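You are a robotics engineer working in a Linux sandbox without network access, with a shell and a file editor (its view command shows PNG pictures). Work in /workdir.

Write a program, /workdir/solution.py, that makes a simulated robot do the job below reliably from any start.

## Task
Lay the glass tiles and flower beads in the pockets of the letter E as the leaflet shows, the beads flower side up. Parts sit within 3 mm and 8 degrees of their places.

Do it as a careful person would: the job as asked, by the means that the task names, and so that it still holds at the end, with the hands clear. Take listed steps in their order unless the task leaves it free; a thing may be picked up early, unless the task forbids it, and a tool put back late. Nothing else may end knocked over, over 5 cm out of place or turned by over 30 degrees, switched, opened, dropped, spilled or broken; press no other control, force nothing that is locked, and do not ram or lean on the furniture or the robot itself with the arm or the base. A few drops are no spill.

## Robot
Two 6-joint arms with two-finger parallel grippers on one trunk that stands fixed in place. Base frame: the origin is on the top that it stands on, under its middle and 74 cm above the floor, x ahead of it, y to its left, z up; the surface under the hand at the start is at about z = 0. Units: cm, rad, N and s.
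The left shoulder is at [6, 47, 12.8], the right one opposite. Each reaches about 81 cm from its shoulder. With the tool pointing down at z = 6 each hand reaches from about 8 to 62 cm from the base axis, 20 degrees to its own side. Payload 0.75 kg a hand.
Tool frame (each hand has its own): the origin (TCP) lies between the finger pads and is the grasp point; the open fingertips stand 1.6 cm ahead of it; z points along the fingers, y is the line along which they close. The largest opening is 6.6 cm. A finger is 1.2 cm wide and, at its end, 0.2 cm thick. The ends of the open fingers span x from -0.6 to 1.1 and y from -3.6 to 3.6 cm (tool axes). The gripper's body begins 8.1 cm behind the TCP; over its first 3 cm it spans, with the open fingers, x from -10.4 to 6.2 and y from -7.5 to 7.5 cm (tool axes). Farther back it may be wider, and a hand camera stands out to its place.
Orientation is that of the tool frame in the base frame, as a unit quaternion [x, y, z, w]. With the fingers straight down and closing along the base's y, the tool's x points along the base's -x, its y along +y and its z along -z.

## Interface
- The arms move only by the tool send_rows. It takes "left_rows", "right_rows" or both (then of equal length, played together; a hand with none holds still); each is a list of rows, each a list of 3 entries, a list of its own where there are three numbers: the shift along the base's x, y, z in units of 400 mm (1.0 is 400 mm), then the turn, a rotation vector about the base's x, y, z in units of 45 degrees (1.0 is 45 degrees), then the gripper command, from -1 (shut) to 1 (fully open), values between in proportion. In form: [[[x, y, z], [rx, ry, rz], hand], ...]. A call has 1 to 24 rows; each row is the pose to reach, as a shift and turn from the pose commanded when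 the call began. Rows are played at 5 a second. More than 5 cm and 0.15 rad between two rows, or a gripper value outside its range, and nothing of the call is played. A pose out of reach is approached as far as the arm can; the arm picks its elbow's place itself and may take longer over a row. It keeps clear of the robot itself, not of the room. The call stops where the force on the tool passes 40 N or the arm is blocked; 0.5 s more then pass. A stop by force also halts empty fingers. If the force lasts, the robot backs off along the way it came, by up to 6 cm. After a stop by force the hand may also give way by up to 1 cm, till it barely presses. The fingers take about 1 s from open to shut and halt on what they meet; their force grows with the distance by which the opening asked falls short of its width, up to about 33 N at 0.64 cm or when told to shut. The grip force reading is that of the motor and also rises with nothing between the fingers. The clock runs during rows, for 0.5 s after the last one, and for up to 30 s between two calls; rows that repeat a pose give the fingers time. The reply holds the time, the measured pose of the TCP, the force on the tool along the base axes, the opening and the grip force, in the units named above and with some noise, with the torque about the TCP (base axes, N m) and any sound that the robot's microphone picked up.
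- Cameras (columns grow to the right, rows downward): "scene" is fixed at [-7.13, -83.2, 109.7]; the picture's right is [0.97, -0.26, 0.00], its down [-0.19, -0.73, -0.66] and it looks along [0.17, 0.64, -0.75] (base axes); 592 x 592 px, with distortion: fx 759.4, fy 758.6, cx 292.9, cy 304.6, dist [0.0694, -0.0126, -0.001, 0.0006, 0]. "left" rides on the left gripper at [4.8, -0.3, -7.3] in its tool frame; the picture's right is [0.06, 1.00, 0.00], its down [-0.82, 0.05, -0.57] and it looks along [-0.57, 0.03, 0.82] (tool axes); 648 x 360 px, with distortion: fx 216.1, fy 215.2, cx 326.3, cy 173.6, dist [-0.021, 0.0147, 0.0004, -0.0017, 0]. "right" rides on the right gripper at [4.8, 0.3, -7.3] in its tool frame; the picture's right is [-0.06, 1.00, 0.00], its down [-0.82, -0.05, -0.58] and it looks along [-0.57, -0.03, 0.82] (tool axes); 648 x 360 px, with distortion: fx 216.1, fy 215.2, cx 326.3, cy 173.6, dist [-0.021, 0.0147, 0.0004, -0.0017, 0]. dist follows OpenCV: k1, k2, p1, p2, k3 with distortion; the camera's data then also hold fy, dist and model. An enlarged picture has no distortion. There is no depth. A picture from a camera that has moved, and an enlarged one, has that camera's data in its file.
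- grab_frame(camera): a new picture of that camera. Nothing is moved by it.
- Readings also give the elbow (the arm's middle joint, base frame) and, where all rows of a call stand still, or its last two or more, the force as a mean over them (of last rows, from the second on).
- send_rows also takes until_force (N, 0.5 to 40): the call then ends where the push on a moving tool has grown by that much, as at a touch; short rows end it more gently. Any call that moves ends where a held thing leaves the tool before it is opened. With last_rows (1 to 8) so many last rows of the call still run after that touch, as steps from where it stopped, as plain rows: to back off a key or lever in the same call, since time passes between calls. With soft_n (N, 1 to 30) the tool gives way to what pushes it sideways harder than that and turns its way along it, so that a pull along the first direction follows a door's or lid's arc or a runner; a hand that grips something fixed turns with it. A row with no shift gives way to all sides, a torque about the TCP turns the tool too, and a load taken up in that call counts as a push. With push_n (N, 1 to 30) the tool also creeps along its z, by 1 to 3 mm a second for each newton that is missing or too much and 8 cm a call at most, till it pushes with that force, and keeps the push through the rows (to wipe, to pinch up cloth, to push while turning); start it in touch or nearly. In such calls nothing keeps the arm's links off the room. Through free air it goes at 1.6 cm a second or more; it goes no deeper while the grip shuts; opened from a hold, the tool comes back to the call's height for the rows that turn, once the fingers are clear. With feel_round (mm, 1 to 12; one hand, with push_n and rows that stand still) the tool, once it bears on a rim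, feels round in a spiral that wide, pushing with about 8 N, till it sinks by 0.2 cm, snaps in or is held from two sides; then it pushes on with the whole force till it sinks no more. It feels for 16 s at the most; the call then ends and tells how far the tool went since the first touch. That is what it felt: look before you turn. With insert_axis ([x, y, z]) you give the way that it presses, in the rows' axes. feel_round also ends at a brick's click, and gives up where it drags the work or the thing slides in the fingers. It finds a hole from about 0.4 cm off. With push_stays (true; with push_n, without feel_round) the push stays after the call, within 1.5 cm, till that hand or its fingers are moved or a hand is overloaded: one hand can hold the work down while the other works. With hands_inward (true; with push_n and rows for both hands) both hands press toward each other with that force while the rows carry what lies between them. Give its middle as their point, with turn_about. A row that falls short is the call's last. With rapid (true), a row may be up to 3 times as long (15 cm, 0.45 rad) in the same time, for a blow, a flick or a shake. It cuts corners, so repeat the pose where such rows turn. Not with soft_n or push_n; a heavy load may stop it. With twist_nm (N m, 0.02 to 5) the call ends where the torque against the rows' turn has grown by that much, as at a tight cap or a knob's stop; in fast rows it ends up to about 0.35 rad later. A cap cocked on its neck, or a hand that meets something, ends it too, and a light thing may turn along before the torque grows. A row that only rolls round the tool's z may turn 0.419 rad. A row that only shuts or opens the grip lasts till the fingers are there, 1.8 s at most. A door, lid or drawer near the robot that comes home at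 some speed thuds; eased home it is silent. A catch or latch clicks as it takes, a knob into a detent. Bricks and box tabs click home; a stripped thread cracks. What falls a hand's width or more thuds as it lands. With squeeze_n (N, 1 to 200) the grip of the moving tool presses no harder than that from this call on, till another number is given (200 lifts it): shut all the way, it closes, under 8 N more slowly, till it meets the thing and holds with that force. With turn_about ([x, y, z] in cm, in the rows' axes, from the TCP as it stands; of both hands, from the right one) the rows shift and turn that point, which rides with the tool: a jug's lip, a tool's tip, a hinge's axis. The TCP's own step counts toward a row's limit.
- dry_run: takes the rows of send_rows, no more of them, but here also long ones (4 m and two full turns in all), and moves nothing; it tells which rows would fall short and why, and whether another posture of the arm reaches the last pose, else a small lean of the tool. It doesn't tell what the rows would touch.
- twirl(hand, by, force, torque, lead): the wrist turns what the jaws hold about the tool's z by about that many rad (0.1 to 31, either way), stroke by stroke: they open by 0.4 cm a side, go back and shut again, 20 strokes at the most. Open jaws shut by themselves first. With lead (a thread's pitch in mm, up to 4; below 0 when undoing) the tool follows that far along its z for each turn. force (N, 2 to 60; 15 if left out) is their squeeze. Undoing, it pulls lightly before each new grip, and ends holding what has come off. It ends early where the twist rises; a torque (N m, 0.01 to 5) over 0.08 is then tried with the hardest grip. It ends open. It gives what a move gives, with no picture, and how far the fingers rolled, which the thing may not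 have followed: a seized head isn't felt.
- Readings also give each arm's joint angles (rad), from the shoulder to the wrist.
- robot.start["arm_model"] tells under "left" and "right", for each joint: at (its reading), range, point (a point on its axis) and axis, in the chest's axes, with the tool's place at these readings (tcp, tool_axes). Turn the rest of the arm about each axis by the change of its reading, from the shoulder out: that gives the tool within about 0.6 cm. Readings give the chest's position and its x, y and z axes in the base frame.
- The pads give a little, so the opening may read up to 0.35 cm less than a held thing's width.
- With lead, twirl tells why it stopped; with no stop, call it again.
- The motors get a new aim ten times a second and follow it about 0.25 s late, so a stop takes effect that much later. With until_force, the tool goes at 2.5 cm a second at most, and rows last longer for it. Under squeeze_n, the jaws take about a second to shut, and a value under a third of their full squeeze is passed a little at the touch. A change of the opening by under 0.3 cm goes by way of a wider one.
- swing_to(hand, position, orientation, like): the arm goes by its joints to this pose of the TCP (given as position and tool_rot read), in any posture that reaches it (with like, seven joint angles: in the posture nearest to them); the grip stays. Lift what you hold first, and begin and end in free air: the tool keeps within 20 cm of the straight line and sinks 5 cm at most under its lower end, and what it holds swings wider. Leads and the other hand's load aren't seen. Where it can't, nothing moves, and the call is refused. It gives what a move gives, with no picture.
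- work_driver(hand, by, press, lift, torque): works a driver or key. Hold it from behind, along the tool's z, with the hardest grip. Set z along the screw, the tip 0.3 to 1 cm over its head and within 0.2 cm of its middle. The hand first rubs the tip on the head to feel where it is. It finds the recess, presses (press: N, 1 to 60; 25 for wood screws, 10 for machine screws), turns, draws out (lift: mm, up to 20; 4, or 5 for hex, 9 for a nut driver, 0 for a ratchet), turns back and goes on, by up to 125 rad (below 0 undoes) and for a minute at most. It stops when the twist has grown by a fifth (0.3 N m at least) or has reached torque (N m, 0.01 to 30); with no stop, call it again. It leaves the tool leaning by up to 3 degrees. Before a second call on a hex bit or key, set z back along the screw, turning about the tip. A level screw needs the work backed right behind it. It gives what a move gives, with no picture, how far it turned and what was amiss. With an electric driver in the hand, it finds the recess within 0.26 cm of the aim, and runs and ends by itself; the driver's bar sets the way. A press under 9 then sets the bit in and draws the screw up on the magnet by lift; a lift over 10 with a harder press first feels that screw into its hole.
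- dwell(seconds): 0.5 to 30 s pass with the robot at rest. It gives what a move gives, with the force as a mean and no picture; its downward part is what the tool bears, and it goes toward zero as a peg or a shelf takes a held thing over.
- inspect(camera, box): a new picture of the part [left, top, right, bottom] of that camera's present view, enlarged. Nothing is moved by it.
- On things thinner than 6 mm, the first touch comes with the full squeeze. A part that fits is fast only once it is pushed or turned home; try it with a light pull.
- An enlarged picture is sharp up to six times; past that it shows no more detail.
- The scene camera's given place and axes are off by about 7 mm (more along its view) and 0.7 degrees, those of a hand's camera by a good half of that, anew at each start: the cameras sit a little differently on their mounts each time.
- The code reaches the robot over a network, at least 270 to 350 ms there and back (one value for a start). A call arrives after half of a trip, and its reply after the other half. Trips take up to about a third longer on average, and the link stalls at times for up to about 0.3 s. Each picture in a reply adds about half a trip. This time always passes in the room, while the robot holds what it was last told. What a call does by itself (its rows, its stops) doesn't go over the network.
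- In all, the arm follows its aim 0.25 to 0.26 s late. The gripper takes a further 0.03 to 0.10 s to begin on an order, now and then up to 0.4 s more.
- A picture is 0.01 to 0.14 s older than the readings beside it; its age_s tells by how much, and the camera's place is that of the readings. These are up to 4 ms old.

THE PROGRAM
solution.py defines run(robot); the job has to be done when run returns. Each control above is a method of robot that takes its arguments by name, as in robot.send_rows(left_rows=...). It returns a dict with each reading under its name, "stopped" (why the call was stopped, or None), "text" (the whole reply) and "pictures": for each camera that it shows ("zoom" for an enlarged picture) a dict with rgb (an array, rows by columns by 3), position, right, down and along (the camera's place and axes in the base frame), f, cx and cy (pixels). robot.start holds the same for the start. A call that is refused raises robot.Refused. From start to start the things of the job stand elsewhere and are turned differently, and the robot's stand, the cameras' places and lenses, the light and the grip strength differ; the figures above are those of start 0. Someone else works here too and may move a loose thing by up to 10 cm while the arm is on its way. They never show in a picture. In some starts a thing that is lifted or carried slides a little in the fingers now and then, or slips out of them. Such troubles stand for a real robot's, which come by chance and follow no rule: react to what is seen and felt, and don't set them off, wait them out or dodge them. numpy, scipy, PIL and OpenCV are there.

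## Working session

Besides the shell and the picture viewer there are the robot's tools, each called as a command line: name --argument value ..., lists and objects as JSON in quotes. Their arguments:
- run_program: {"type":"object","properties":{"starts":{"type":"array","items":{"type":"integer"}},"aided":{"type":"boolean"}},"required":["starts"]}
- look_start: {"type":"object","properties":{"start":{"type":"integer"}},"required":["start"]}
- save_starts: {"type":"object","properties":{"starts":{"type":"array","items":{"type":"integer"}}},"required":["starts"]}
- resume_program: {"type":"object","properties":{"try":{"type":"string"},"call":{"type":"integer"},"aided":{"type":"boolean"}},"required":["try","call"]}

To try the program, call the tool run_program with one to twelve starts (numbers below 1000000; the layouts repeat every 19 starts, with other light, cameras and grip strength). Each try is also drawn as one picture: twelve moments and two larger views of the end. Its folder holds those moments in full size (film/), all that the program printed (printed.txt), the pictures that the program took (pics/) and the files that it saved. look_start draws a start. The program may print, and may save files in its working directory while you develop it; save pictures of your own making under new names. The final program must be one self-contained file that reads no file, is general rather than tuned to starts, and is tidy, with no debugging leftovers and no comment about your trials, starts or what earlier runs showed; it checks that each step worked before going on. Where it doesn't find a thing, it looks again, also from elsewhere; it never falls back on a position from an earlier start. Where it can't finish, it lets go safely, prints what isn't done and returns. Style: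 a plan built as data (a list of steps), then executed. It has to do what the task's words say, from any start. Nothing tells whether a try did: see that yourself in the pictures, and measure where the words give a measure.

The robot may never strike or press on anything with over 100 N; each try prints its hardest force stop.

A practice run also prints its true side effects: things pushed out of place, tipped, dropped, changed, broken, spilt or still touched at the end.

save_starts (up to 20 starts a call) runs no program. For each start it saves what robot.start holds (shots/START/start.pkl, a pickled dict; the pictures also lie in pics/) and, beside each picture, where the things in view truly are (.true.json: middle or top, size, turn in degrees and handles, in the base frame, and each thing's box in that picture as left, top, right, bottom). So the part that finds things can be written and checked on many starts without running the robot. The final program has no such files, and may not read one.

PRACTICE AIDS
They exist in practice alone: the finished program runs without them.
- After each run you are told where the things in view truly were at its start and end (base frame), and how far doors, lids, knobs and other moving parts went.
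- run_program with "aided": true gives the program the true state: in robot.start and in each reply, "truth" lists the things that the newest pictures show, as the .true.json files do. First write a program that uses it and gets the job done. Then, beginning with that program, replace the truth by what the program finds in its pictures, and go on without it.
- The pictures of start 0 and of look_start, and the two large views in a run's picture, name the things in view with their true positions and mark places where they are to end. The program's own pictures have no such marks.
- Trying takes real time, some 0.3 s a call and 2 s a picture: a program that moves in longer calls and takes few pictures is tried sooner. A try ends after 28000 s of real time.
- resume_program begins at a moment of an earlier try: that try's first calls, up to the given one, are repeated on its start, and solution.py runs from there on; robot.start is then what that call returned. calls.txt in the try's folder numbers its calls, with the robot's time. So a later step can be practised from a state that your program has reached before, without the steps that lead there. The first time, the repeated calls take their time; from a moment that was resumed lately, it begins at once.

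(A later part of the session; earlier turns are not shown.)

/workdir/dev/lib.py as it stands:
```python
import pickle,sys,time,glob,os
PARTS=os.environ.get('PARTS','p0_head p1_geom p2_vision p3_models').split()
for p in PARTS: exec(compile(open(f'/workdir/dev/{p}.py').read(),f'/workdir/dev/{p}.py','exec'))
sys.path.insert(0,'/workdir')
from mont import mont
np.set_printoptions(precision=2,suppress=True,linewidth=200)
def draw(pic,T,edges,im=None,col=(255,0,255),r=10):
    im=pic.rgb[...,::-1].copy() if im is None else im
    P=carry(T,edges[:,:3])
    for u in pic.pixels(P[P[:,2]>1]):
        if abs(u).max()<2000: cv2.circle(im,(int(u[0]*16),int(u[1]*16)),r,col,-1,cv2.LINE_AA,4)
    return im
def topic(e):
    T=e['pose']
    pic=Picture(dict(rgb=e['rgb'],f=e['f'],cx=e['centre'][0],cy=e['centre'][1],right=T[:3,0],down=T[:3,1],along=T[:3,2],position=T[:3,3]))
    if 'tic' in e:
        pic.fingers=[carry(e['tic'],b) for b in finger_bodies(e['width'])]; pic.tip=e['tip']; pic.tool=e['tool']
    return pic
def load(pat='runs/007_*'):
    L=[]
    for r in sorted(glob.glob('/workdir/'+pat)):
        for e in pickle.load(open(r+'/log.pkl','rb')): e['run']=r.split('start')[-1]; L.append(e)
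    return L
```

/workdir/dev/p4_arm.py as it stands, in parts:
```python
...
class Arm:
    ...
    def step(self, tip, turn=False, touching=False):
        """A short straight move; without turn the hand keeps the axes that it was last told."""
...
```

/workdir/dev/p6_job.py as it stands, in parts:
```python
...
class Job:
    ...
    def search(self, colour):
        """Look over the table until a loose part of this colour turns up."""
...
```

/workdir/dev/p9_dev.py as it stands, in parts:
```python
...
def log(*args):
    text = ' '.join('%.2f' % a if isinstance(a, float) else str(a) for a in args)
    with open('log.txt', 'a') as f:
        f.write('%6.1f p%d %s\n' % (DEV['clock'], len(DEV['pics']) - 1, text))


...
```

```bash
cd /workdir; cat > rep.py <<'E'
import sys,glob,re,numpy as np
for d in sorted(glob.glob(f'/workdir/runs/{sys.argv[1]}*')):
    L=open(d+'/log.txt').read().splitlines(); print('##',d.split('/')[-1],'seated',sum('SEATED' in l for l in L),'miss',sum('MISS' in l for l in L),'held',sum(' held ' in l for l in L),L[-1][:40]); step=''
    for l in L:
        if '=====' in l: step=l.split('=====')[1].replace(' lay a ','').replace(' part in pocket','')
        if re.search(r'TROUBLE|SHORT|no route|set down|Traceback|NOTE'+(sys.argv[2] if len(sys.argv)>2 else ''),l): print('  ',step,'|',' '.join(l.split())[:150])
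E
python3 rep.py 011
```

```text
## 011_start0 seated 10 miss 73 held 15  820.3 p265 cpu 55.46
   green (6, 0) | 179.8 p50 TROUBLE the part is not where it was
   yellow (2, 0) | 415.6 p125 TROUBLE the part does not go into its pocket
   blue (3, 3) | 541.9 p165 no route left [21.87 2.88 21. 1.56 0. ]
   blue (3, 3) | 603.2 p183 TROUBLE the pocket is still empty
   blue (3, 3) | 673.2 p206 TROUBLE the pocket is still empty
   blue (3, 3) | 743.2 p229 TROUBLE the pocket is still empty
   blue (3, 3) | 778.8 p247 TROUBLE the pocket is still empty
   blue (3, 3) | 813.7 p265 TROUBLE the pocket is still empty
## 011_start1 seated 16 miss 88 held 23  787.6 p209 cpu 41.14
   red (6, 3) | 559.9 p161 SHORT [ 2.75 0.32 -0.9 0.05 -0.02 0.17] None
   red (6, 3) | 559.9 p161 TROUBLE the hand did not get where it was sent
   red (6, 3) | 560.9 p161 SHORT [ 2.62 -0.16 4.62 -0. -0.01 -0. ] None
   red (6, 3) | 560.9 p161 set down [ 13. -12.] 0.42 [59.4 -1.45 0.7 0.21 0.21]
   red (6, 3) | 560.9 p161 no route left [63.9 -1.44 6.7 0.2 0.15]
   red (6, 3) | 560.9 p161 set down [ 10. -12.] 0.43 [59.12 -1.5 0.7 0.26 0.21]
   red (6, 3) | 560.9 p161 no route left [63.57 -1.48 6.7 0.24 0.15]
   red (6, 3) | 560.9 p161 set down [ 16. -12.] 0.48 [59.83 -1.4 0.7 0.16 0.21]
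   red (6, 3) | 560.9 p161 no route left [64.37 -1.39 6.7 0.15 0.15]
   red (6, 3) | 560.9 p161 set down [10. -3.] 0.53 [50.14 -1.49 0.7 -0.54 0.21]
   red (6, 3) | 560.9 p161 no route left [54.15 -1.53 6.7 -0.49 0.15]
   red (6, 3) | 560.9 p161 set down [13. 12.] 1.10 [35.68 -1.37 0.7 0.13 0.21]
   red (6, 3) | 560.9 p161 no route left [40.24 -1.36 6.7 0.12 0.15]
   red (6, 3) | 560.9 p161 TROUBLE there is no room to lay the part down
   red (6, 3) | 566.0 p161 set down [ 13. -12.] 0.42 [59.4 -1.45 0.7 0.21 0.21]
   red (6, 3) | 566.0 p161 no route left [63.9 -1.44 6.7 0.2 0.15]
   red (6, 3) | 566.0 p161 set down [ 10. -12.] 0.43 [59.12 -1.5 0.7 0.26 0.21]
   red (6, 3) | 566.0 p161 no route left [63.57 -1.48 6.7 0.24 0.15]
   red (6, 3) | 566.0 p161 set down [ 16. -12.] 0.48 [59.83 -1.4 0.7 0.16 0.21]
   red (6, 3) | 566.0 p161 no route left [64.37 -1.39 6.7 0.15 0.15]
   red (6, 3) | 566.0 p161 set down [10. -3.] 0.53 [50.14 -1.49 0.7 -0.54 0.21]
   red (6, 3) | 566.0 p161 no route left [54.15 -1.53 6.7 -0.49 0.15]
   red (6, 3) | 566.0 p161 set down [13. 12.] 1.10 [35.68 -1.37 0.7 0.13 0.21]
   red (6, 3) | 566.0 p161 no route left [40.24 -1.36 6.7 0.12 0.15]
   red (6, 3) | 566.0 p161 TROUBLE there is no room to lay the part down
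   red (6, 3) | 571.0 p161 set down [ 13. -12.] 0.42 [59.4 -1.45 0.7 0.21 0.21]
   red (6, 3) | 571.0 p161 no route left [63.9 -1.44 6.7 0.2 0.15]
   red (6, 3) | 571.0 p161 set down [ 10. -12.] 0.43 [59.12 -1.5 0.7 0.26 0.21]
   red (6, 3) | 571.0 p161 no route left [63.57 -1.48 6.7 0.24 0.15]
   red (6, 3) | 571.0 p161 set down [ 16. -12.] 0.48 [59.83 -1.4 0.7 0.16 0.21]
   red (6, 3) | 571.0 p161 no route left [64.37 -1.39 6.7 0.15 0.15]
   red (6, 3) | 571.0 p161 set down [10. -3.] 0.53 [50.14 -1.49 0.7 -0.54 0.21]
   red (6, 3) | 599.5 p164 TROUBLE the part is not where it was
## 011_start12 seated 16 miss 122 held 23  840.5 p242 cpu 36.26
   yellow (0, 1) | 251.3 p62 TROUBLE the letter had been moved
   blue (3, 0) | 409.1 p111 TROUBLE the letter had been moved
   blue (3, 3) | 443.2 p122 TROUBLE the part is not where it was
   blue (3, 3) | 467.3 p128 TROUBLE the letter had been moved
   red (0, 3) | 539.9 p157 TROUBLE the part does not go into its pocket
   red (0, 3) | 573.0 p174 TROUBLE the part does not go into its pocket
   red (6, 3) | 627.3 p190 TROUBLE the letter had been moved
   white (3, 1) | 707.9 p212 TROUBLE the fingers do not get round the part
   white (3, 1) | 728.1 p216 TROUBLE the fingers do not get round the part
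   white (3, 1) | 748.2 p220 TROUBLE the fingers do not get round the part
   white (3, 1) | 768.4 p224 TROUBLE the fingers do not get round the part
## 011_start3 seated 16 miss 86 held 18  682.3 p192 cpu 30.93
## 011_start4 seated 16 miss 93 held 19  644.3 p184 cpu 28.13
## 011_start7 seated 16 miss 83 held 16  600.9 p176 cpu 27.90
   green (6, 2) | 191.4 p50 TROUBLE the part is not where it was
```

```bash
cd /workdir && sed -n '/blue part in pocket (3, 3)/,$p' runs/011_start0/log.txt | cut -c1-190 | head -42; echo; sed -n '/red part in pocket (6, 3)/,$p' runs/011_start1/log.txt | grep -v -E "set down|no route" | cut -c1-250 | head -64
```

```text
 529.3 p162 ===== lay a blue part in pocket (3, 3)
 529.3 p162 choose (3, 3) blue [[0.7]]
 539.4 p162    went left [25.39  2.88  8.   -0.45 -0.26] 35 [-2.95 -2.48  0.07]
 539.4 p163   gone blue [-15.78  51.54]
 541.9 p163    went left [25.89  2.87 16.   -0.44 -0.26] 2 [-0.65 -0.56  4.09]
 541.9 p165   new part white [-15.79  51.45]
 541.9 p165    no route left [21.87  2.88 21.    1.56  0.  ]
 547.7 p165    went left [22.09  2.72 16.    1.71  0.26] 15 [-0.86  1.51 -0.18]
 547.7 p166   gone white [-15.79  51.45]
 555.0 p166    went left [23.2   2.77 16.   -1.33 -0.26] 22 [-0.22 -0.18  0.94]
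 563.5 p167    went left [28.86 -1.33 10.   -0.01  0.  ] 27 [-3.65  0.29 -2.33]
 567.6 p168    went left [25.  0. 24.  0.  0.] 10 [-0.62  4.91  0.85]
 570.0 p168    went right [29.82  0.42 10.    0.01  0.  ] 5 [ 1.68  1.64 -4.96]
 570.0 p170   new part blue [-15.78  51.44]
 570.0 p170   new part white [ 29.74 -24.86]
 570.0 p170   new part white [ 34.44 -24.11]
 570.0 p170 choose (3, 3) blue [[0.7]]
 574.0 p170    went right [25.  0. 24.  0.  0.] 5 [-2.26 -1.32  4.14]
 579.8 p170    went left [25.37  2.89  8.   -0.45 -0.26] 18 [-2.21 -1.02 -0.21]
 579.8 p171   gone blue [-15.78  51.44]
 582.4 p171    went left [25.87  2.88 16.   -0.44 -0.26] 2 [1.43 0.37 5.39]
 582.4 p173   new part blue [-15.78  51.28]
 582.4 p173 choose (3, 3) blue [[0.8]]
 585.7 p173    went left [25.34  2.9   8.   -0.45 -0.26] 2 [-1.42 -0.74 -4.63]
 585.7 p174   gone blue [-15.78  51.28]
 588.1 p174    went left [25.84  2.89 16.   -0.44 -0.26] 2 [0.58 0.63 5.58]
 588.1 p176   new part blue [-15.78  51.4 ]
 588.1 p176 choose (3, 3) blue [[0.7]]
 591.4 p176    went left [25.36  2.89  8.   -0.45 -0.26] 2 [ 0.11  0.07 -4.93]
 591.4 p177   gone blue [-15.78  51.4 ]
 593.9 p177    went left [25.87  2.88 16.   -0.44 -0.26] 2 [ 1.18 -0.23  4.14]
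 593.9 p179   new part blue [-15.79  51.42]
 593.9 p179 choose (3, 3) blue [[0.7]]
 597.3 p179    went left [25.38  2.89  8.   -0.45 -0.26] 2 [-1.31 -0.79 -4.41]
 597.3 p180   gone blue [-15.79  51.42]
 599.8 p180    went left [25.88  2.88 16.   -0.44 -0.26] 2 [0.36 0.44 5.7 ]
 599.8 p182   new part blue [-15.79  51.32]
 599.8 p182 choose (3, 3) blue [[0.8]]
 603.2 p182    went left [25.36  2.89  8.   -0.45 -0.26] 2 [ 0.45 -0.47 -5.2 ]
 603.2 p183   gone blue [-15.79  51.32]
 603.2 p183 TROUBLE the pocket is still empty
 605.8 p183    went left [25.86  2.88 16.   -0.44 -0.26] 2 [-0.13 -0.15  5.6 ]

 444.4 p123 ===== lay a red part in pocket (6, 3)
 449.3 p123    went right [25.  0. 24.  0.  0.] 15 [ -7.65  -2.58 -10.22]
 453.6 p123    went left [40.7  -1.52 10.   -0.    0.  ] 15 [-1.18 -4.61  2.5 ]
 458.2 p125    went left [54.88 -0.82 10.   -0.    0.  ] 10 [-1.09 -0.57 -0.07]
 458.2 p126   new part red [53.24 -0.78]
 458.2 p126   new part yellow [58.02  2.7 ]
 458.2 p126 choose (6, 3) red [[1000.0]]
 461.5 p126    went left [64.19 -0.81  8.    0.52  0.52] 6 [ 2.65  0.93 -4.6 ]
 461.5 p127   part red white [0.62 0.53 0.46 0.39] [-1.81  8.26 -3.02 -0.05 -0.83 -5.44] at [53.06  0.04 -0.3 ] 0.01
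 466.0 p127    went left [41.17 -1.5  10.   -0.    0.  ] 12 [-1.37  1.22 -9.11]
 470.4 p129    went left [53.16 -0.81 10.   -0.    0.26] 9 [ 0.13 -3.18  1.97]
 474.9 p130    went left [25.  0. 24.  0.  0.] 13 [ -3.06   3.76 -12.9 ]
 478.0 p130    went right [48.46  0.59 10.    0.    0.  ] 9 [8.55 1.17 2.69]
 481.7 p131    went right [25.  0. 24.  0.  0.] 9 [-9.98 -1.86 -7.12]
 484.9 p131    went left [37.13 -1.   22.   -0.    0.  ] 9 [ 3.11 -0.84  5.4 ]
 488.2 p132    went left [20.17 -0.31 22.   -0.01  0.  ] 7 [-1.65  0.7  -9.15]
 491.4 p134    went left [25.  0. 24.  0.  0.] 3 [0.89 0.42 3.21]
 494.5 p134    went right [37.52  1.   22.    0.    0.  ] 9 [1.39 1.01 2.49]
 497.9 p135    went right [20.53  0.32 22.    0.01  0.  ] 7 [-2.61  3.02 -6.34]
 500.4 p136    went right [25.  0. 24.  0.  0.] 3 [ 2.1  -0.17  1.64]
 503.6 p136    went left [45.18 -0.66 22.   -0.    0.26] 9 [ 4.44 -0.53  2.12]
 506.7 p137    went left [40.61 -0.16 22.   -0.    0.  ] 6 [-2.3  -2.94 -3.54]
 510.1 p139    went left [25.  0. 24.  0.  0.] 4 [-0.42  3.54 -7.39]
 513.4 p139    went right [45.6   0.66 22.    0.    0.26] 9 [ 0.67  2.6  -1.01]
 516.5 p140    went right [40.97  0.16 22.    0.    0.  ] 6 [ 1.91  1.57 -2.64]
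 519.2 p141    went right [25.  0. 24.  0.  0.] 4 [ 0.99 -5.24 -3.58]
 522.9 p141    went left [31.01 -1.59 22.   -0.01  0.  ] 12 [-1.49 -6.28  1.67]
 522.9 p142   new part red [ 6.32 17.14]
 522.9 p142 choose (6, 3) red [[0.6]]
 525.9 p142    went left [30.78 -1.55  8.   -0.01  0.  ] 4 [ 1.14 -0.22 -4.12]
 525.9 p143   part red red [0.43 0.34 0.65 0.58] [-1.43 -0.21  3.41 -0.46 -0.01  0.  ] at [ 6.09 16.97  0.34] 0.10
 525.9 p143 pick left red [ 6.09 16.97  0.34] [30.01 -1.57  1.04 -0.11  0.21] 0.30 3.70
 528.7 p143    went left [30.01 -1.57  3.44 -0.11  0.21] 4 [-1.15  2.92 -6.53]
 528.7 p144   part red red [0.73 0.64] [ 1.19 -0.25 -4.02  0.11 -1.11  0.  ] at [ 6.05 16.86 -0.06] 0.16
 530.6 p144    step [-0.55  1.22 -0.32] turn 
 531.8 p144    step [ 1.18 -0.27  0.1 ]  
 531.8 p145   part red red [0.77 0.71] [ 0.05 -0.02  0.22 -0.12 -0.33  0.  ] at [ 6.05 16.85 -0.04] 0.17
 531.8 p145   grip miss [ 1.16 -0.32  0.32]
 533.9 p145   shut 1.97 [ -0.44   1.2  -11.12   0.25  12.05  -0.08]
 535.5 p145    step [-0.84 -0.97  1.95]  
 535.5 p146   held 1.97 0.79 0.65 [ 1.59  0.13  1.11  0.13 -0.63 -0.  ] 0.78 0.70 [ 1.3   0.18  1.49  0.4  -0.53 -0.  ]
 535.5 p146   grip height [ 1.34  0.12 -5.87  0.38 11.42 -0.09]
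 540.0 p146    went left [56.71 -1.29  4.8  -0.24  0.2 ] 13 [3.44 0.58 0.75]
 540.0 p146 drop (6, 3) [56.96 -1.29  2.75 -0.24  0.21] 0.31 3.70
 540.0 p147   still 1.97 0.90 0.79 [-0.13  0.03 -0.    0.01 -0.01  0.  ]
 540.0 p147   letter 65 1.00 [ 9.22  7.25  0.62 -0.06  0.03  1.67]
 540.0 p147   MISS [-12.01 -11.15  20.34  -0.8    0.23  -1.86] [0.0, 3.4, 2.1]
 542.1 p147    step [-3.24  1.62 -0.24] turn 
 542.1 p148   still 1.97 0.89 0.76 [-0.24 -0.06  0.   -0.01 -0.08 -0.  ]
 542.1 p148   letter 67 1.00 [-0.53 -0.74  0.27 -0.13 -0.06 -0.03]
 542.1 p148   MISS [ 1.62  3.41 14.32 -0.02  0.45 -0.32] [-3.8, 10.9, -1.3]
 543.8 p148    step [-3.09  1.93 -4.41]  
 543.8 p149   still 1.97 0.90 0.76 [-0.2  -0.02  0.   -0.01 -0.01  0.  ]
 543.8 p149   letter 67 1.00 [ 0.1  -0.35  0.03 -0.13 -0.01 -0.  ]
 543.8 p149   MISS [ 1.34  3.07 11.82 -0.03  0.39 -0.16] [2.3, -5.8, 1.5]
 545.5 p149    step [ 0.2  -0.36  0.56]  
 545.5 p150   still 1.97 0.94 0.78 [-0.2   0.    0.   -0.01 -0.03 -0.  ]
 545.5 p150   letter 58 1.00 [-0.03 -0.19  0.09 -0.11 -0.09 -0.02]
 545.5 p150   MISS [-0.93 -0.16  6.47 -0.18  1.02 -0.14] [3.3, -9.2, 2.2]
 547.2 p150    step [-0.02  0.98 -2.7 ]  touch
 547.2 p151   still 1.97 0.60 0.44 [-0.68 -0.28 -0.    0.05  0.05 -0.  ]
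 547.2 p152   held 1.97 0.49 0.37 [-0.17  0.09 -0.26 -0.22 -0.31 -0.  ] 0.60 0.48 [-5.15 -0.08  4.3   0.72 -1.25 -0.  ]
 547.2 p152   grip height [-2.86  0.02 -0.63  1.09 10.16 -0.17]
 547.2 p152   letter 56 1.00 [ 0.08  0.19  0.18 -0.04 -0.19  0.07]
```

```bash
cd /workdir && sed -n '/red part in pocket (6, 3)/,$p' runs/011_start1/log.txt | grep -v -E "set down|no route|still|  letter " | sed -n '/547.2 p152/,$p' | cut -c1-170 | head -44; python3 dev/show.py 011_start1 3 0.66 150r 151r 152r 155r 159r 161r 162r 163r 164r; cp pics/v.png pics/v1.png;  python3 dev/show.py 011_start0 2 0.7 1 163 164 165
```

```text
 547.2 p152   held 1.97 0.49 0.37 [-0.17  0.09 -0.26 -0.22 -0.31 -0.  ] 0.60 0.48 [-5.15 -0.08  4.3   0.72 -1.25 -0.  ]
 547.2 p152   grip height [-2.86  0.02 -0.63  1.09 10.16 -0.17]
 547.2 p152   MISS [-4.77 -0.05  5.17  0.74 -1.22 -0.03] [2.8, -7.7, 8.9]
 549.4 p152    step [ 0.5  -1.23  7.  ] turn 
 549.4 p154   held 1.97 0.46 0.31 [ 0.27 -0.49 -0.37  0.03  0.35 -0.  ] 0.56 0.45 [-5.54 -0.01  5.73 -0.2  -1.1  -0.  ]
 549.4 p154   grip height [-7.3  -0.1   5.99  0.88  9.06 -0.16]
 549.4 p154   MISS [-7.16  0.06 13.25 -0.07 -0.65 -0.38] [-4.2, 13.7, -1.3]
 551.6 p154    step [-1.57 -0.72  3.09] turn 
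 551.6 p156   held 1.97 0.38 0.30 [-0.05  0.6   0.13  0.04 -0.23 -0.  ] 0.56 0.48 [-3.44  0.04  3.61  0.42  0.02  0.  ]
 551.6 p156   grip height [-10.12  -0.11  10.09   1.31   9.08  -0.2 ]
 551.6 p156   MISS [-10.96   0.59  14.8    0.25  -0.16  -2.01] [-3.8, 13.5, 0.5]
 553.8 p156    step [-2.3   1.6  -0.66] turn 
 553.8 p158   held 1.97 0.49 0.42 [ 0.1  -0.01 -0.08 -0.19 -0.16 -0.  ] 0.66 0.49 [ 1.31  0.13 -1.3   0.14 -1.81 -0.01]
 553.8 p158   grip height [-10.03  -0.11  10.     1.12   8.92  -0.18]
 553.8 p158   MISS [-11.     0.93  14.58   0.1   -0.44  -4.  ] [-3.7, 14.1, 3.9]
 556.1 p158    step [-2.07  1.98 -0.58] turn 
 556.1 p160   held 1.97 0.44 0.42 [ 0.04 -0.11 -0.03  0.03 -0.1   0.  ] 0.60 0.48 [ 4.36  0.25 -4.65  0.14 -1.21 -0.  ]
 556.1 p160   grip height [-10.    -0.22   9.96   1.15   8.82  -0.19]
 556.1 p160   MISS [-10.72   0.97  14.62  -0.06  -0.46  -4.81] [-2.8, 15.2, 6.1]
 558.4 p160    step [ 0.17 -1.27 -2.22] turn 
 558.4 p161   MISS [-10.67   0.99  14.68  -0.2   -0.29  -6.69] [-1.2, 6.0, 7.9]
 559.9 p161 SHORT [ 2.75  0.32 -0.9   0.05 -0.02  0.17] None
 559.9 p161 TROUBLE the hand did not get where it was sent
 560.9 p161 SHORT [ 2.62 -0.16  4.62 -0.   -0.01 -0.  ] None
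 560.9 p161 dry left hand would fall short: row 1, 2 (row 1: the arm is stretched; short by 2.1 cm and 0.017 rad; another posture of the arm reaches the last pose)
 560.9 p161 dry left hand would fall short: row 1, 2 (row 1: the arm is stretched; short by 2.1 cm and 0.017 rad; another posture of the arm reaches the last pose)
 560.9 p161 dry left hand would fall short: row 1, 2 (row 1: the arm is stretched; short by 2.1 cm and 0.017 rad; another posture of the arm reaches the last pose)
 560.9 p161 dry left hand would fall short: row 1, 2 (row 1: the arm is stretched; short by 2.1 cm and 0.017 rad; another posture of the arm reaches the last pose)
 560.9 p161 dry left hand would fall short: row 1, 2 (row 1: the arm is stretched; short by 2.1 cm and 0.017 rad; another posture of the arm reaches the last pose)
 560.9 p161 dry left hand would fall short: row 1, 2 (row 1: the arm is stretched; short by 2.1 cm and 0.017 rad; another posture of the arm reaches the last pose)
 560.9 p161 TROUBLE there is no room to lay the part down
 566.0 p161    step [ 0.   -0.   30.33]  
 566.0 p161 dry left hand would fall short: row 1, 2 (row 1: joint 2 at its end (1 is at the shoulder); short by 3.5 cm and 0.017 rad; another posture of the arm reaches 
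 566.0 p161 dry left hand would fall short: row 1, 2 (row 1: joint 2 at its end (1 is at the shoulder); short by 3.5 cm and 0.017 rad; another posture of the arm reaches 
 566.0 p161 dry left hand would fall short: row 1, 2 (row 1: joint 2 at its end (1 is at the shoulder); short by 3.5 cm and 0.017 rad; another posture of the arm reaches 
 566.0 p161 dry left hand would fall short: row 1, 2 (row 1: joint 2 at its end (1 is at the shoulder); short by 3.5 cm and 0.017 rad; another posture of the arm reaches 
 566.0 p161 dry left hand would fall short: row 1, 2 (row 1: joint 2 at its end (1 is at the shoulder); short by 3.5 cm and 0.017 rad; another posture of the arm reaches 
 566.0 p161 dry left hand would fall short: row 1, 2 (row 1: joint 2 at its end (1 is at the shoulder); short by 3.5 cm and 0.017 rad; another posture of the arm reaches 
 566.0 p161 TROUBLE there is no room to lay the part down
 571.0 p161    step [ 0.1   0.   30.43]  
 576.0 p161    went left [54.15 -1.53  6.7  -0.49  0.15] 7 [ 6.13 -4.42 24.07]
 576.0 p163   held 1.97 0.22 0.18 [-0.22 -0.15  0.18  0.01 -0.62  0.  ] 0.44 0.36 [ 6.34 -0.02 -6.79  0.59 -1.39 -0.  ]
 576.0 p163   grip height [-4.78 -0.12  2.28  1.74  7.43 -0.25]
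 579.6 p163    went left [50.58 -1.5   1.34 -0.53  0.13] 6 [ -4.6    1.03 -12.51]
```

View /workdir/pics/v1.png

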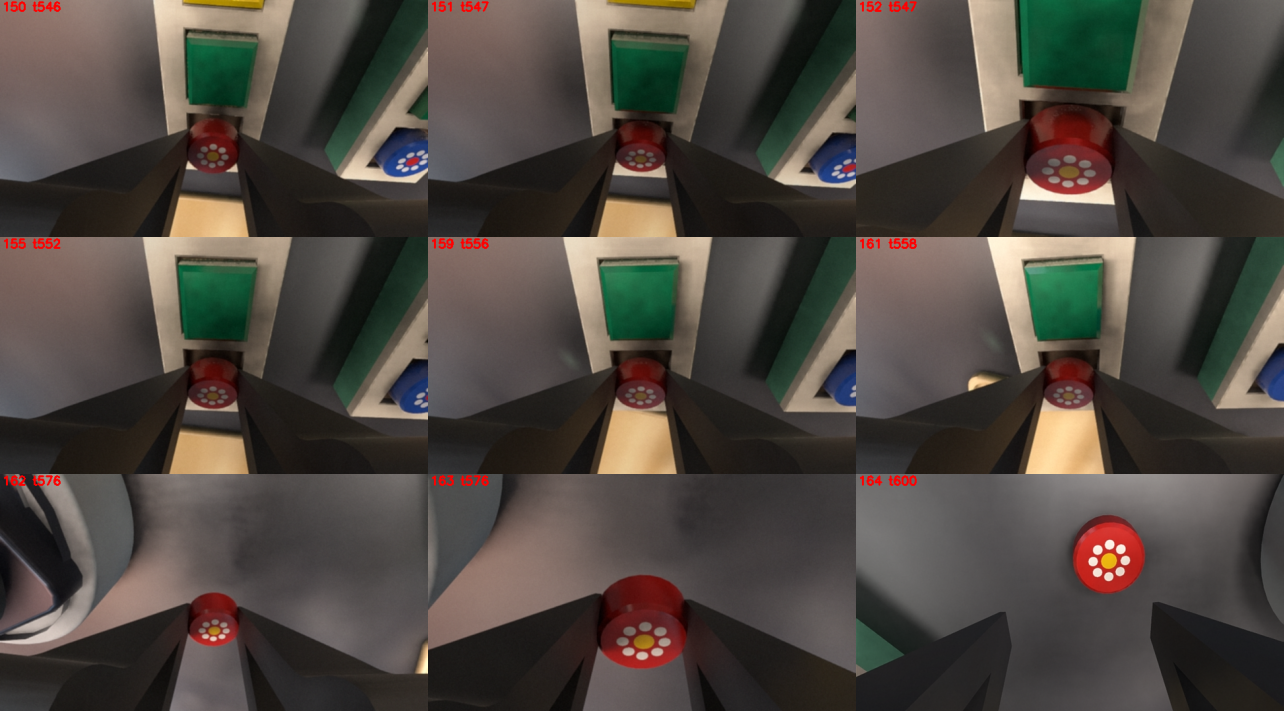

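View /workdir/pics/v.png

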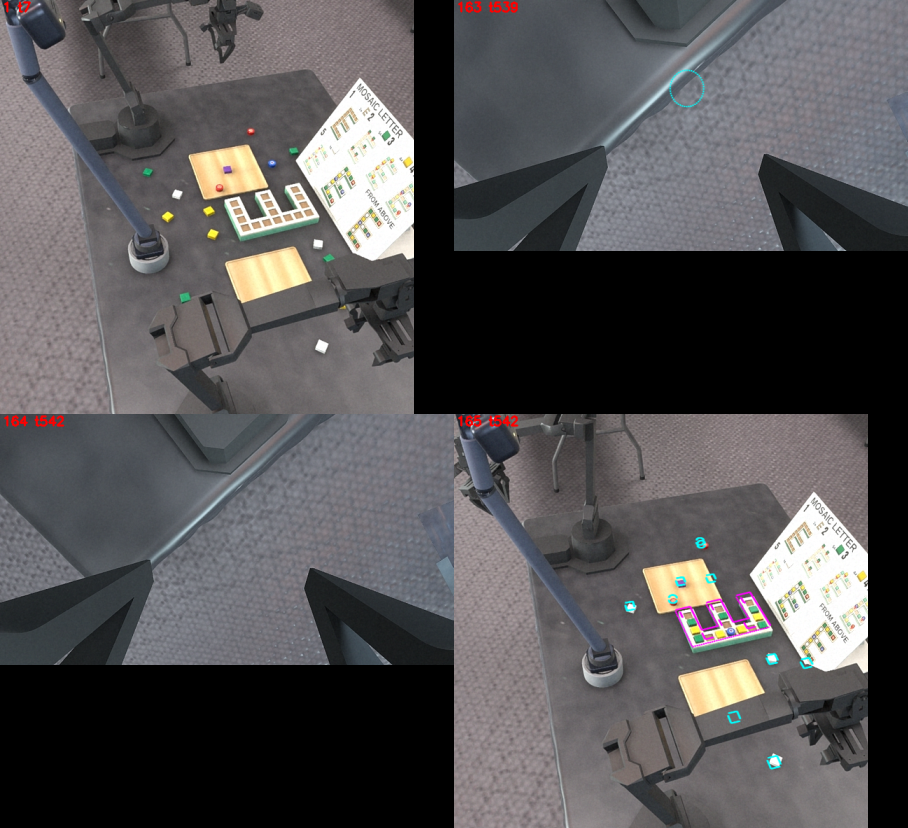

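```bash
cd /workdir && cat > push.py <<'E'
import sys,glob,re,numpy as np
np.set_printoptions(precision=2,suppress=True,linewidth=200)
def vec(l,k=0): return np.array([float(x) for x in re.findall(r'\[(.*?)\]',l)[k].split()])
R=[];S=[]
for d in sorted(glob.glob(f'/workdir/runs/{sys.argv[1]}*')):
    last=None;pend=None
    for l in open(d+'/log.txt'):
        if '=====' in l: step=l.split('=====')[1].strip(); last=pend=None
        if 'MISS' in l:
            m=vec(l)
            if pend is not None:
                (R if pend[2] else S).append((d[-8:],step[6:],l.split()[1],pend[0],pend[1],m,pend[3]))
            pend=None; last=m
        elif ' step ' in l and last is not None: pend=(last,vec(l),'touch' in l,'turn' in l); last=None
print(len(R),'pushes; fails:')
for r in R:
    if r[5][2]>2.8 or abs(r[5][:2]).max()>1.7: print(r[0],r[1].replace(' part in pocket',''),r[2],r[3][:3],r[5])
A=np.array([r[5] for r in R if r[5][2]<2.8]); print('height ok',np.percentile(A[:,2],[0,5,50,95,100]),'lat',np.percentile(abs(A[:,:2]).max(1),[50,90,100]))
for name,sel in (('turn',lambda r:r[6]),('down',lambda r:not r[6] and r[3][2]>11),('fix',lambda r:not r[6] and r[3][2]<=11)):
    A=np.array([r[5] for r in S if sel(r)]); print(name,len(A),'lat',np.percentile(abs(A[:,:2]).max(1),[25,50,75,90,100]),'z',np.percentile(A[:,2],[0,10,50,90,100]))
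E
python3 push.py 011; grep -B7 "letter had been" runs/011_start12/log.txt | grep -E "  letter |find letter" | cut -c1-150; sed -n '/white part in pocket (3, 1)/,/p213/p' runs/011_start12/log.txt | cut -c1-160 | tail -24
```

```text
102 pushes; fails:
1_start0 yellow (2, 0) p116 [0.54 0.84 6.6 ] [0.89 0.41 3.8  0.39 0.55 0.2 ]
1_start0 yellow (2, 0) p118 [0.73 0.29 6.73] [ 0.97 -0.51  3.51  0.09  0.09  0.19]
1_start0 yellow (2, 0) p120 [ 1.26 -0.85  9.3 ] [ 1.29 -0.92  3.8   0.02  0.    0.03]
1_start1 red (6, 3) p152 [-0.93 -0.16  6.47] [-4.77 -0.05  5.17  0.74 -1.22 -0.03]
1_start1 white (1, 0) p186 [-0.5   0.76  5.44] [ 0.36 -1.72  4.49 -1.04 -0.39  0.17]
_start12 blue (3, 0) p115 [ 0.51 -0.29  7.94] [ 1.34 -2.7   4.19 -0.04 -0.53  0.54]
_start12 red (0, 3) p149 [-0.71 -0.05  6.54] [-3.6   0.89  4.82 -1.04 -1.21  0.72]
_start12 red (0, 3) p166 [-1.07 -0.89  9.09] [ 7.2  -0.4  -3.11 -0.21  0.23 -3.18]
_start12 red (0, 3) p171 [-0.87 -0.7   8.79] [-7.48 -0.63  8.68 -0.47 -0.25  1.12]
_start12 red (0, 3) p180 [-0.77 -0.46 11.46] [ 5.34 -0.15  4.15 -0.15 -1.78 -3.86]
_start12 white (1, 0) p204 [0.27 0.19 7.19] [ 0.97 -1.14  3.8  -0.07 -0.33  0.04]
1_start4 yellow (4, 0) p92 [ 0.24 -0.96  8.4 ] [ 1.09 -1.18  4.16 -0.18 -0.23  0.47]
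height ok [-3.11 -0.56  0.27  0.88  2.67] lat [0.49 0.87 7.2 ]
turn 106 lat [ 1.37  2.1   3.04  4.46 11.  ] z [ 5.66 10.93 14.48 17.23 19.02]
down 96 lat [ 0.93  1.46  2.06  3.29 17.79] z [ 4.41  4.9   7.2   9.95 25.13]
fix 151 lat [0.79 1.27 1.8  2.   4.04] z [ 3.96  5.55  7.41  9.48 36.19]
 247.9 p61   letter 147 0.99 [ -0.2  -18.23  -0.27   0.1    0.04   0.15]
 251.3 p62 find letter 260 0.97 [349.91   2.    25.     0.     0.   -87.  ]
 405.0 p110   letter 122 0.99 [  1.12 -18.33  -0.21  -0.17   0.26   0.22]
 409.1 p111 find letter 224 0.97 [351.56   1.68  25.     0.     0.   -87.66]
 464.1 p127   letter 122 0.99 [-2.12 18.37  0.36  0.24  0.07 -0.35]
 467.3 p128 find letter 213 0.84 [369.6    2.02  25.     0.     0.   -88.02]
 624.1 p189   letter 105 1.00 [  2.1  -21.57  -0.07  -0.05   0.04  -0.01]
 627.3 p190 find letter 233 0.97 [353.87   9.92  25.     0.     0.   -78.92]
 693.0 p208    went left [47.12 -0.62  3.12 -1.36  0.  ] 12 [-1.75  2.03 -7.42]
 693.0 p209   part white white [0.9  0.77] [ 0.06  0.93 -0.33 -0.14 -0.01 -0.01] at [44.33 19.43  0.07] 0.00
 695.1 p209    step [ 0.89 -0.66 -1.4 ] turn 
 696.3 p209    step [-0.43  0.25 -1.7 ]  
 697.7 p209    step [-1.02  0.79 -1.71]  
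 699.1 p209    step [-0.97  0.82 -1.82]  
 699.1 p210   part white white [0.94 0.81] [ 0.09  0.16 -0.62 -0.17 -0.18 -0.02] at [44.34 19.42  0.01] 0.00
 699.1 p210   grip miss [-0.86  0.67 -2.44]
 700.9 p210    step [-0.83  0.64 -2.66]  
 702.2 p210    step [-0.83  0.64 -2.66]  
 703.4 p210    step [-0.79  0.65 -2.67]  
 703.4 p211   part white white [0.92 0.81] [ 0.06  0.07  0.24 -0.05 -0.07 -0.  ] at [44.34 19.41  0.03] 0.00
 703.4 p211   grip miss [-0.75  0.57 -2.43]
 705.4 p211    step [-0.83  0.59 -2.54]  
 706.7 p211    step [-0.83  0.59 -2.54]  
 707.9 p211    step [-0.9   0.63 -2.66]  
 707.9 p212   part white white [0.93 0.81] [ 0.15 -0.35 -0.11 -0.08 -0.09  0.03] at [44.3  19.41  0.02] 0.00
 707.9 p212   grip miss [-1.28  0.64 -2.77]
 707.9 p212 TROUBLE the fingers do not get round the part
 710.6 p212    step [ 5.6  -3.35 12.27]  
 710.6 p212 choose (3, 1) white [[0.7, 3.3], [0.5, 3.5]]
 710.6 p212 pick left white [44.3  19.41  0.02] [47.2  -0.62  0.64 -1.36  0.  ] 0.29 3.70
 713.2 p212    went left [47.2  -0.62  3.04 -1.36  0.  ] 5 [-1.93  1.52 -8.35]
 713.2 p213   part white white [0.86 0.74] [-0.37 -0.82  0.15 -0.13  0.02  0.01] at [44.24 19.48  0.03] 0.00
```

```bash
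cd /workdir && for s in 0 3 4 7 12; do echo == $s; grep -A1 " still " runs/011_start$s/log.txt | grep -B1 " held " | grep -v "^--" | cut -c1-160 | head -14; done; python3 dev/show.py 011_start12 3 0.66 208 209r 211r 148r 149r 166r
```

```text
== 0
  55.8 p12   still 2.08 0.73 0.66 [-0.89 -0.32  0.    0.01 -0.17 -0.18]
  55.8 p13   held 2.08 0.73 0.64 [-0.58 -0.23 -0.14 -0.   -0.99 -0.15] 0.91 0.82 [ 0.13  0.07 -2.36  0.3  -0.48 -0.02]
  84.8 p22   still 2.08 0.56 0.41 [ 1.14  0.81  0.   -0.01 -0.11  0.6 ]
  84.8 p23   held 2.08 0.50 0.43 [-0.96 -0.42 -0.18 -0.03 -0.    0.38] 0.97 0.89 [-0.04  0.03 -4.14  0.11 -2.11  0.36]
 214.8 p59   still 2.08 0.78 0.68 [-2.03  0.16  0.   -0.01  0.12  0.12]
 214.8 p60   held 2.08 0.98 0.89 [-1.77  0.28  0.63  0.36 -1.63  0.02] 0.99 0.92 [-0.05  0.1  -2.56  0.51  0.21  0.13]
 219.0 p62   still 2.08 0.76 0.66 [-0.14 -0.96  0.    0.    0.08  0.16]
 219.0 p63   held 2.08 0.79 0.72 [-0.15  0.06  0.14  0.21  0.19  0.29] 0.98 0.90 [ 1.52 -0.21 -3.12  0.21  1.96  0.2 ]
 356.2 p99   still 2.08 0.73 0.65 [-0.77 -0.24  0.    0.01 -0.03 -0.09]
 356.2 p100   held 2.08 0.99 0.85 [ 0.16 -0.02 -1.37 -0.02 -1.28 -0.12] 0.99 0.88 [ 0.32 -0.01 -1.66 -0.09 -1.53 -0.11]
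== 3
 166.9 p46   still 2.08 0.64 0.49 [ 1.04 -0.01 -0.   -0.03  0.06 -0.06]
 166.9 p47   held 2.08 0.86 0.72 [ 0.06 -0.01 -0.09 -0.03 -0.12  0.04] 0.86 0.72 [ 0.02 -0.01 -0.06 -0.06 -0.03  0.03]
 513.6 p148   still 1.95 0.57 0.46 [ 0.07 -0.35 -0.    0.   -0.    0.  ]
 513.6 p149   held 1.95 0.62 0.51 [-0.52 -0.08 -0.2  -0.11  1.3  -0.  ] 0.64 0.54 [-1.55  0.28  0.47  0.03  1.87  0.  ]
== 4
 223.9 p54   still 2.10 0.76 0.70 [-0.13 -1.14 -0.01  0.    0.13  0.12]
 223.9 p55   held 2.10 0.90 0.84 [-0.07  0.    0.01  0.05  0.14  0.09] 0.90 0.84 [-0.07 -0.01  0.01 -0.    0.15  0.08]
 328.9 p85   still 2.10 0.77 0.72 [-0.61 -0.22 -0.   -0.02  0.15  0.48]
 328.9 p86   held 2.10 1.00 0.91 [-0.25 -0.05 -0.92  0.07  0.61  0.56] 1.00 0.93 [-0.16 -0.08 -1.13 -0.16  0.6   0.48]
 404.6 p110   still 1.94 0.63 0.54 [-0.84 -0.01 -0.   -0.05  0.01 -0.  ]
 404.6 p111   held 1.94 0.60 0.50 [-0.64 -0.02 -0.55 -0.32  0.2  -0.  ] 0.85 0.73 [ 0.02 -0.1  -2.6  -0.99  0.41 -0.  ]
== 7
== 12
 264.9 p68   still 2.08 0.78 0.66 [ 1.13 -0.06 -0.   -0.02  0.04  0.02]
 264.9 p69   held 2.08 0.89 0.77 [-0.14 -0.01  0.11  0.01  0.12 -0.2 ] 0.87 0.81 [ 1.57 -0.07 -0.29 -0.25 -3.81 -0.15]
 339.8 p92   still 2.08 0.56 0.50 [-0.12  0.05 -0.    0.01 -0.03 -0.06]
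 339.8 p93   held 2.08 0.82 0.73 [-0.39  0.04 -0.    0.17  0.79  0.19] 0.82 0.74 [-0.51  0.06  0.08  0.29  0.94  0.16]
 522.4 p148   still 1.91 0.54 0.44 [ 1.8   0.37  0.   -0.02 -0.04 -0.  ]
 522.4 p149   held 1.91 0.52 0.41 [ 1.53  0.4   0.19  0.2  -0.08  0.  ] 0.67 0.58 [-5.11  0.12  4.77 -0.13 -0.14  0.  ]
 557.6 p165   still 1.91 0.53 0.41 [-2.05 -0.02 -0.    0.03 -0.04  0.  ]
 557.6 p166   held 1.91 0.60 0.45 [-1.86  0.05  0.1   0.01 -0.76 -0.  ] 0.64 0.53 [10.47 -0.18 -7.44  0.19  1.11 -0.  ]
 560.3 p167   still 1.91 0.62 0.51 [-2.64  0.06 -0.   -0.01 -0.02  0.  ]
 560.3 p168   held 1.91 0.51 0.36 [ 0.3  -0.5  -0.26  0.26  0.7   0.  ] 0.73 0.68 [-4.81  0.08  2.18 -0.07 -1.84 -0.  ]
 564.7 p170   still 1.91 0.49 0.40 [ 1.3   0.93 -0.   -0.03 -0.07  0.  ]
 564.7 p171   held 1.91 0.54 0.40 [ 1.14  0.77  0.15  0.07 -0.44 -0.  ] 0.79 0.68 [-7.41 -0.07  7.02 -0.62  1.28 -0.  ]
 586.1 p179   still 1.91 0.42 0.30 [-1.39  1.37 -0.   -0.02  0.03 -0.  ]
 586.1 p180   held 1.91 0.47 0.35 [-0.35  0.18 -0.07 -0.03  0.53  0.  ] 0.81 0.76 [ 6.12  0.11 -6.03  0.54  1.21  0.  ]
```

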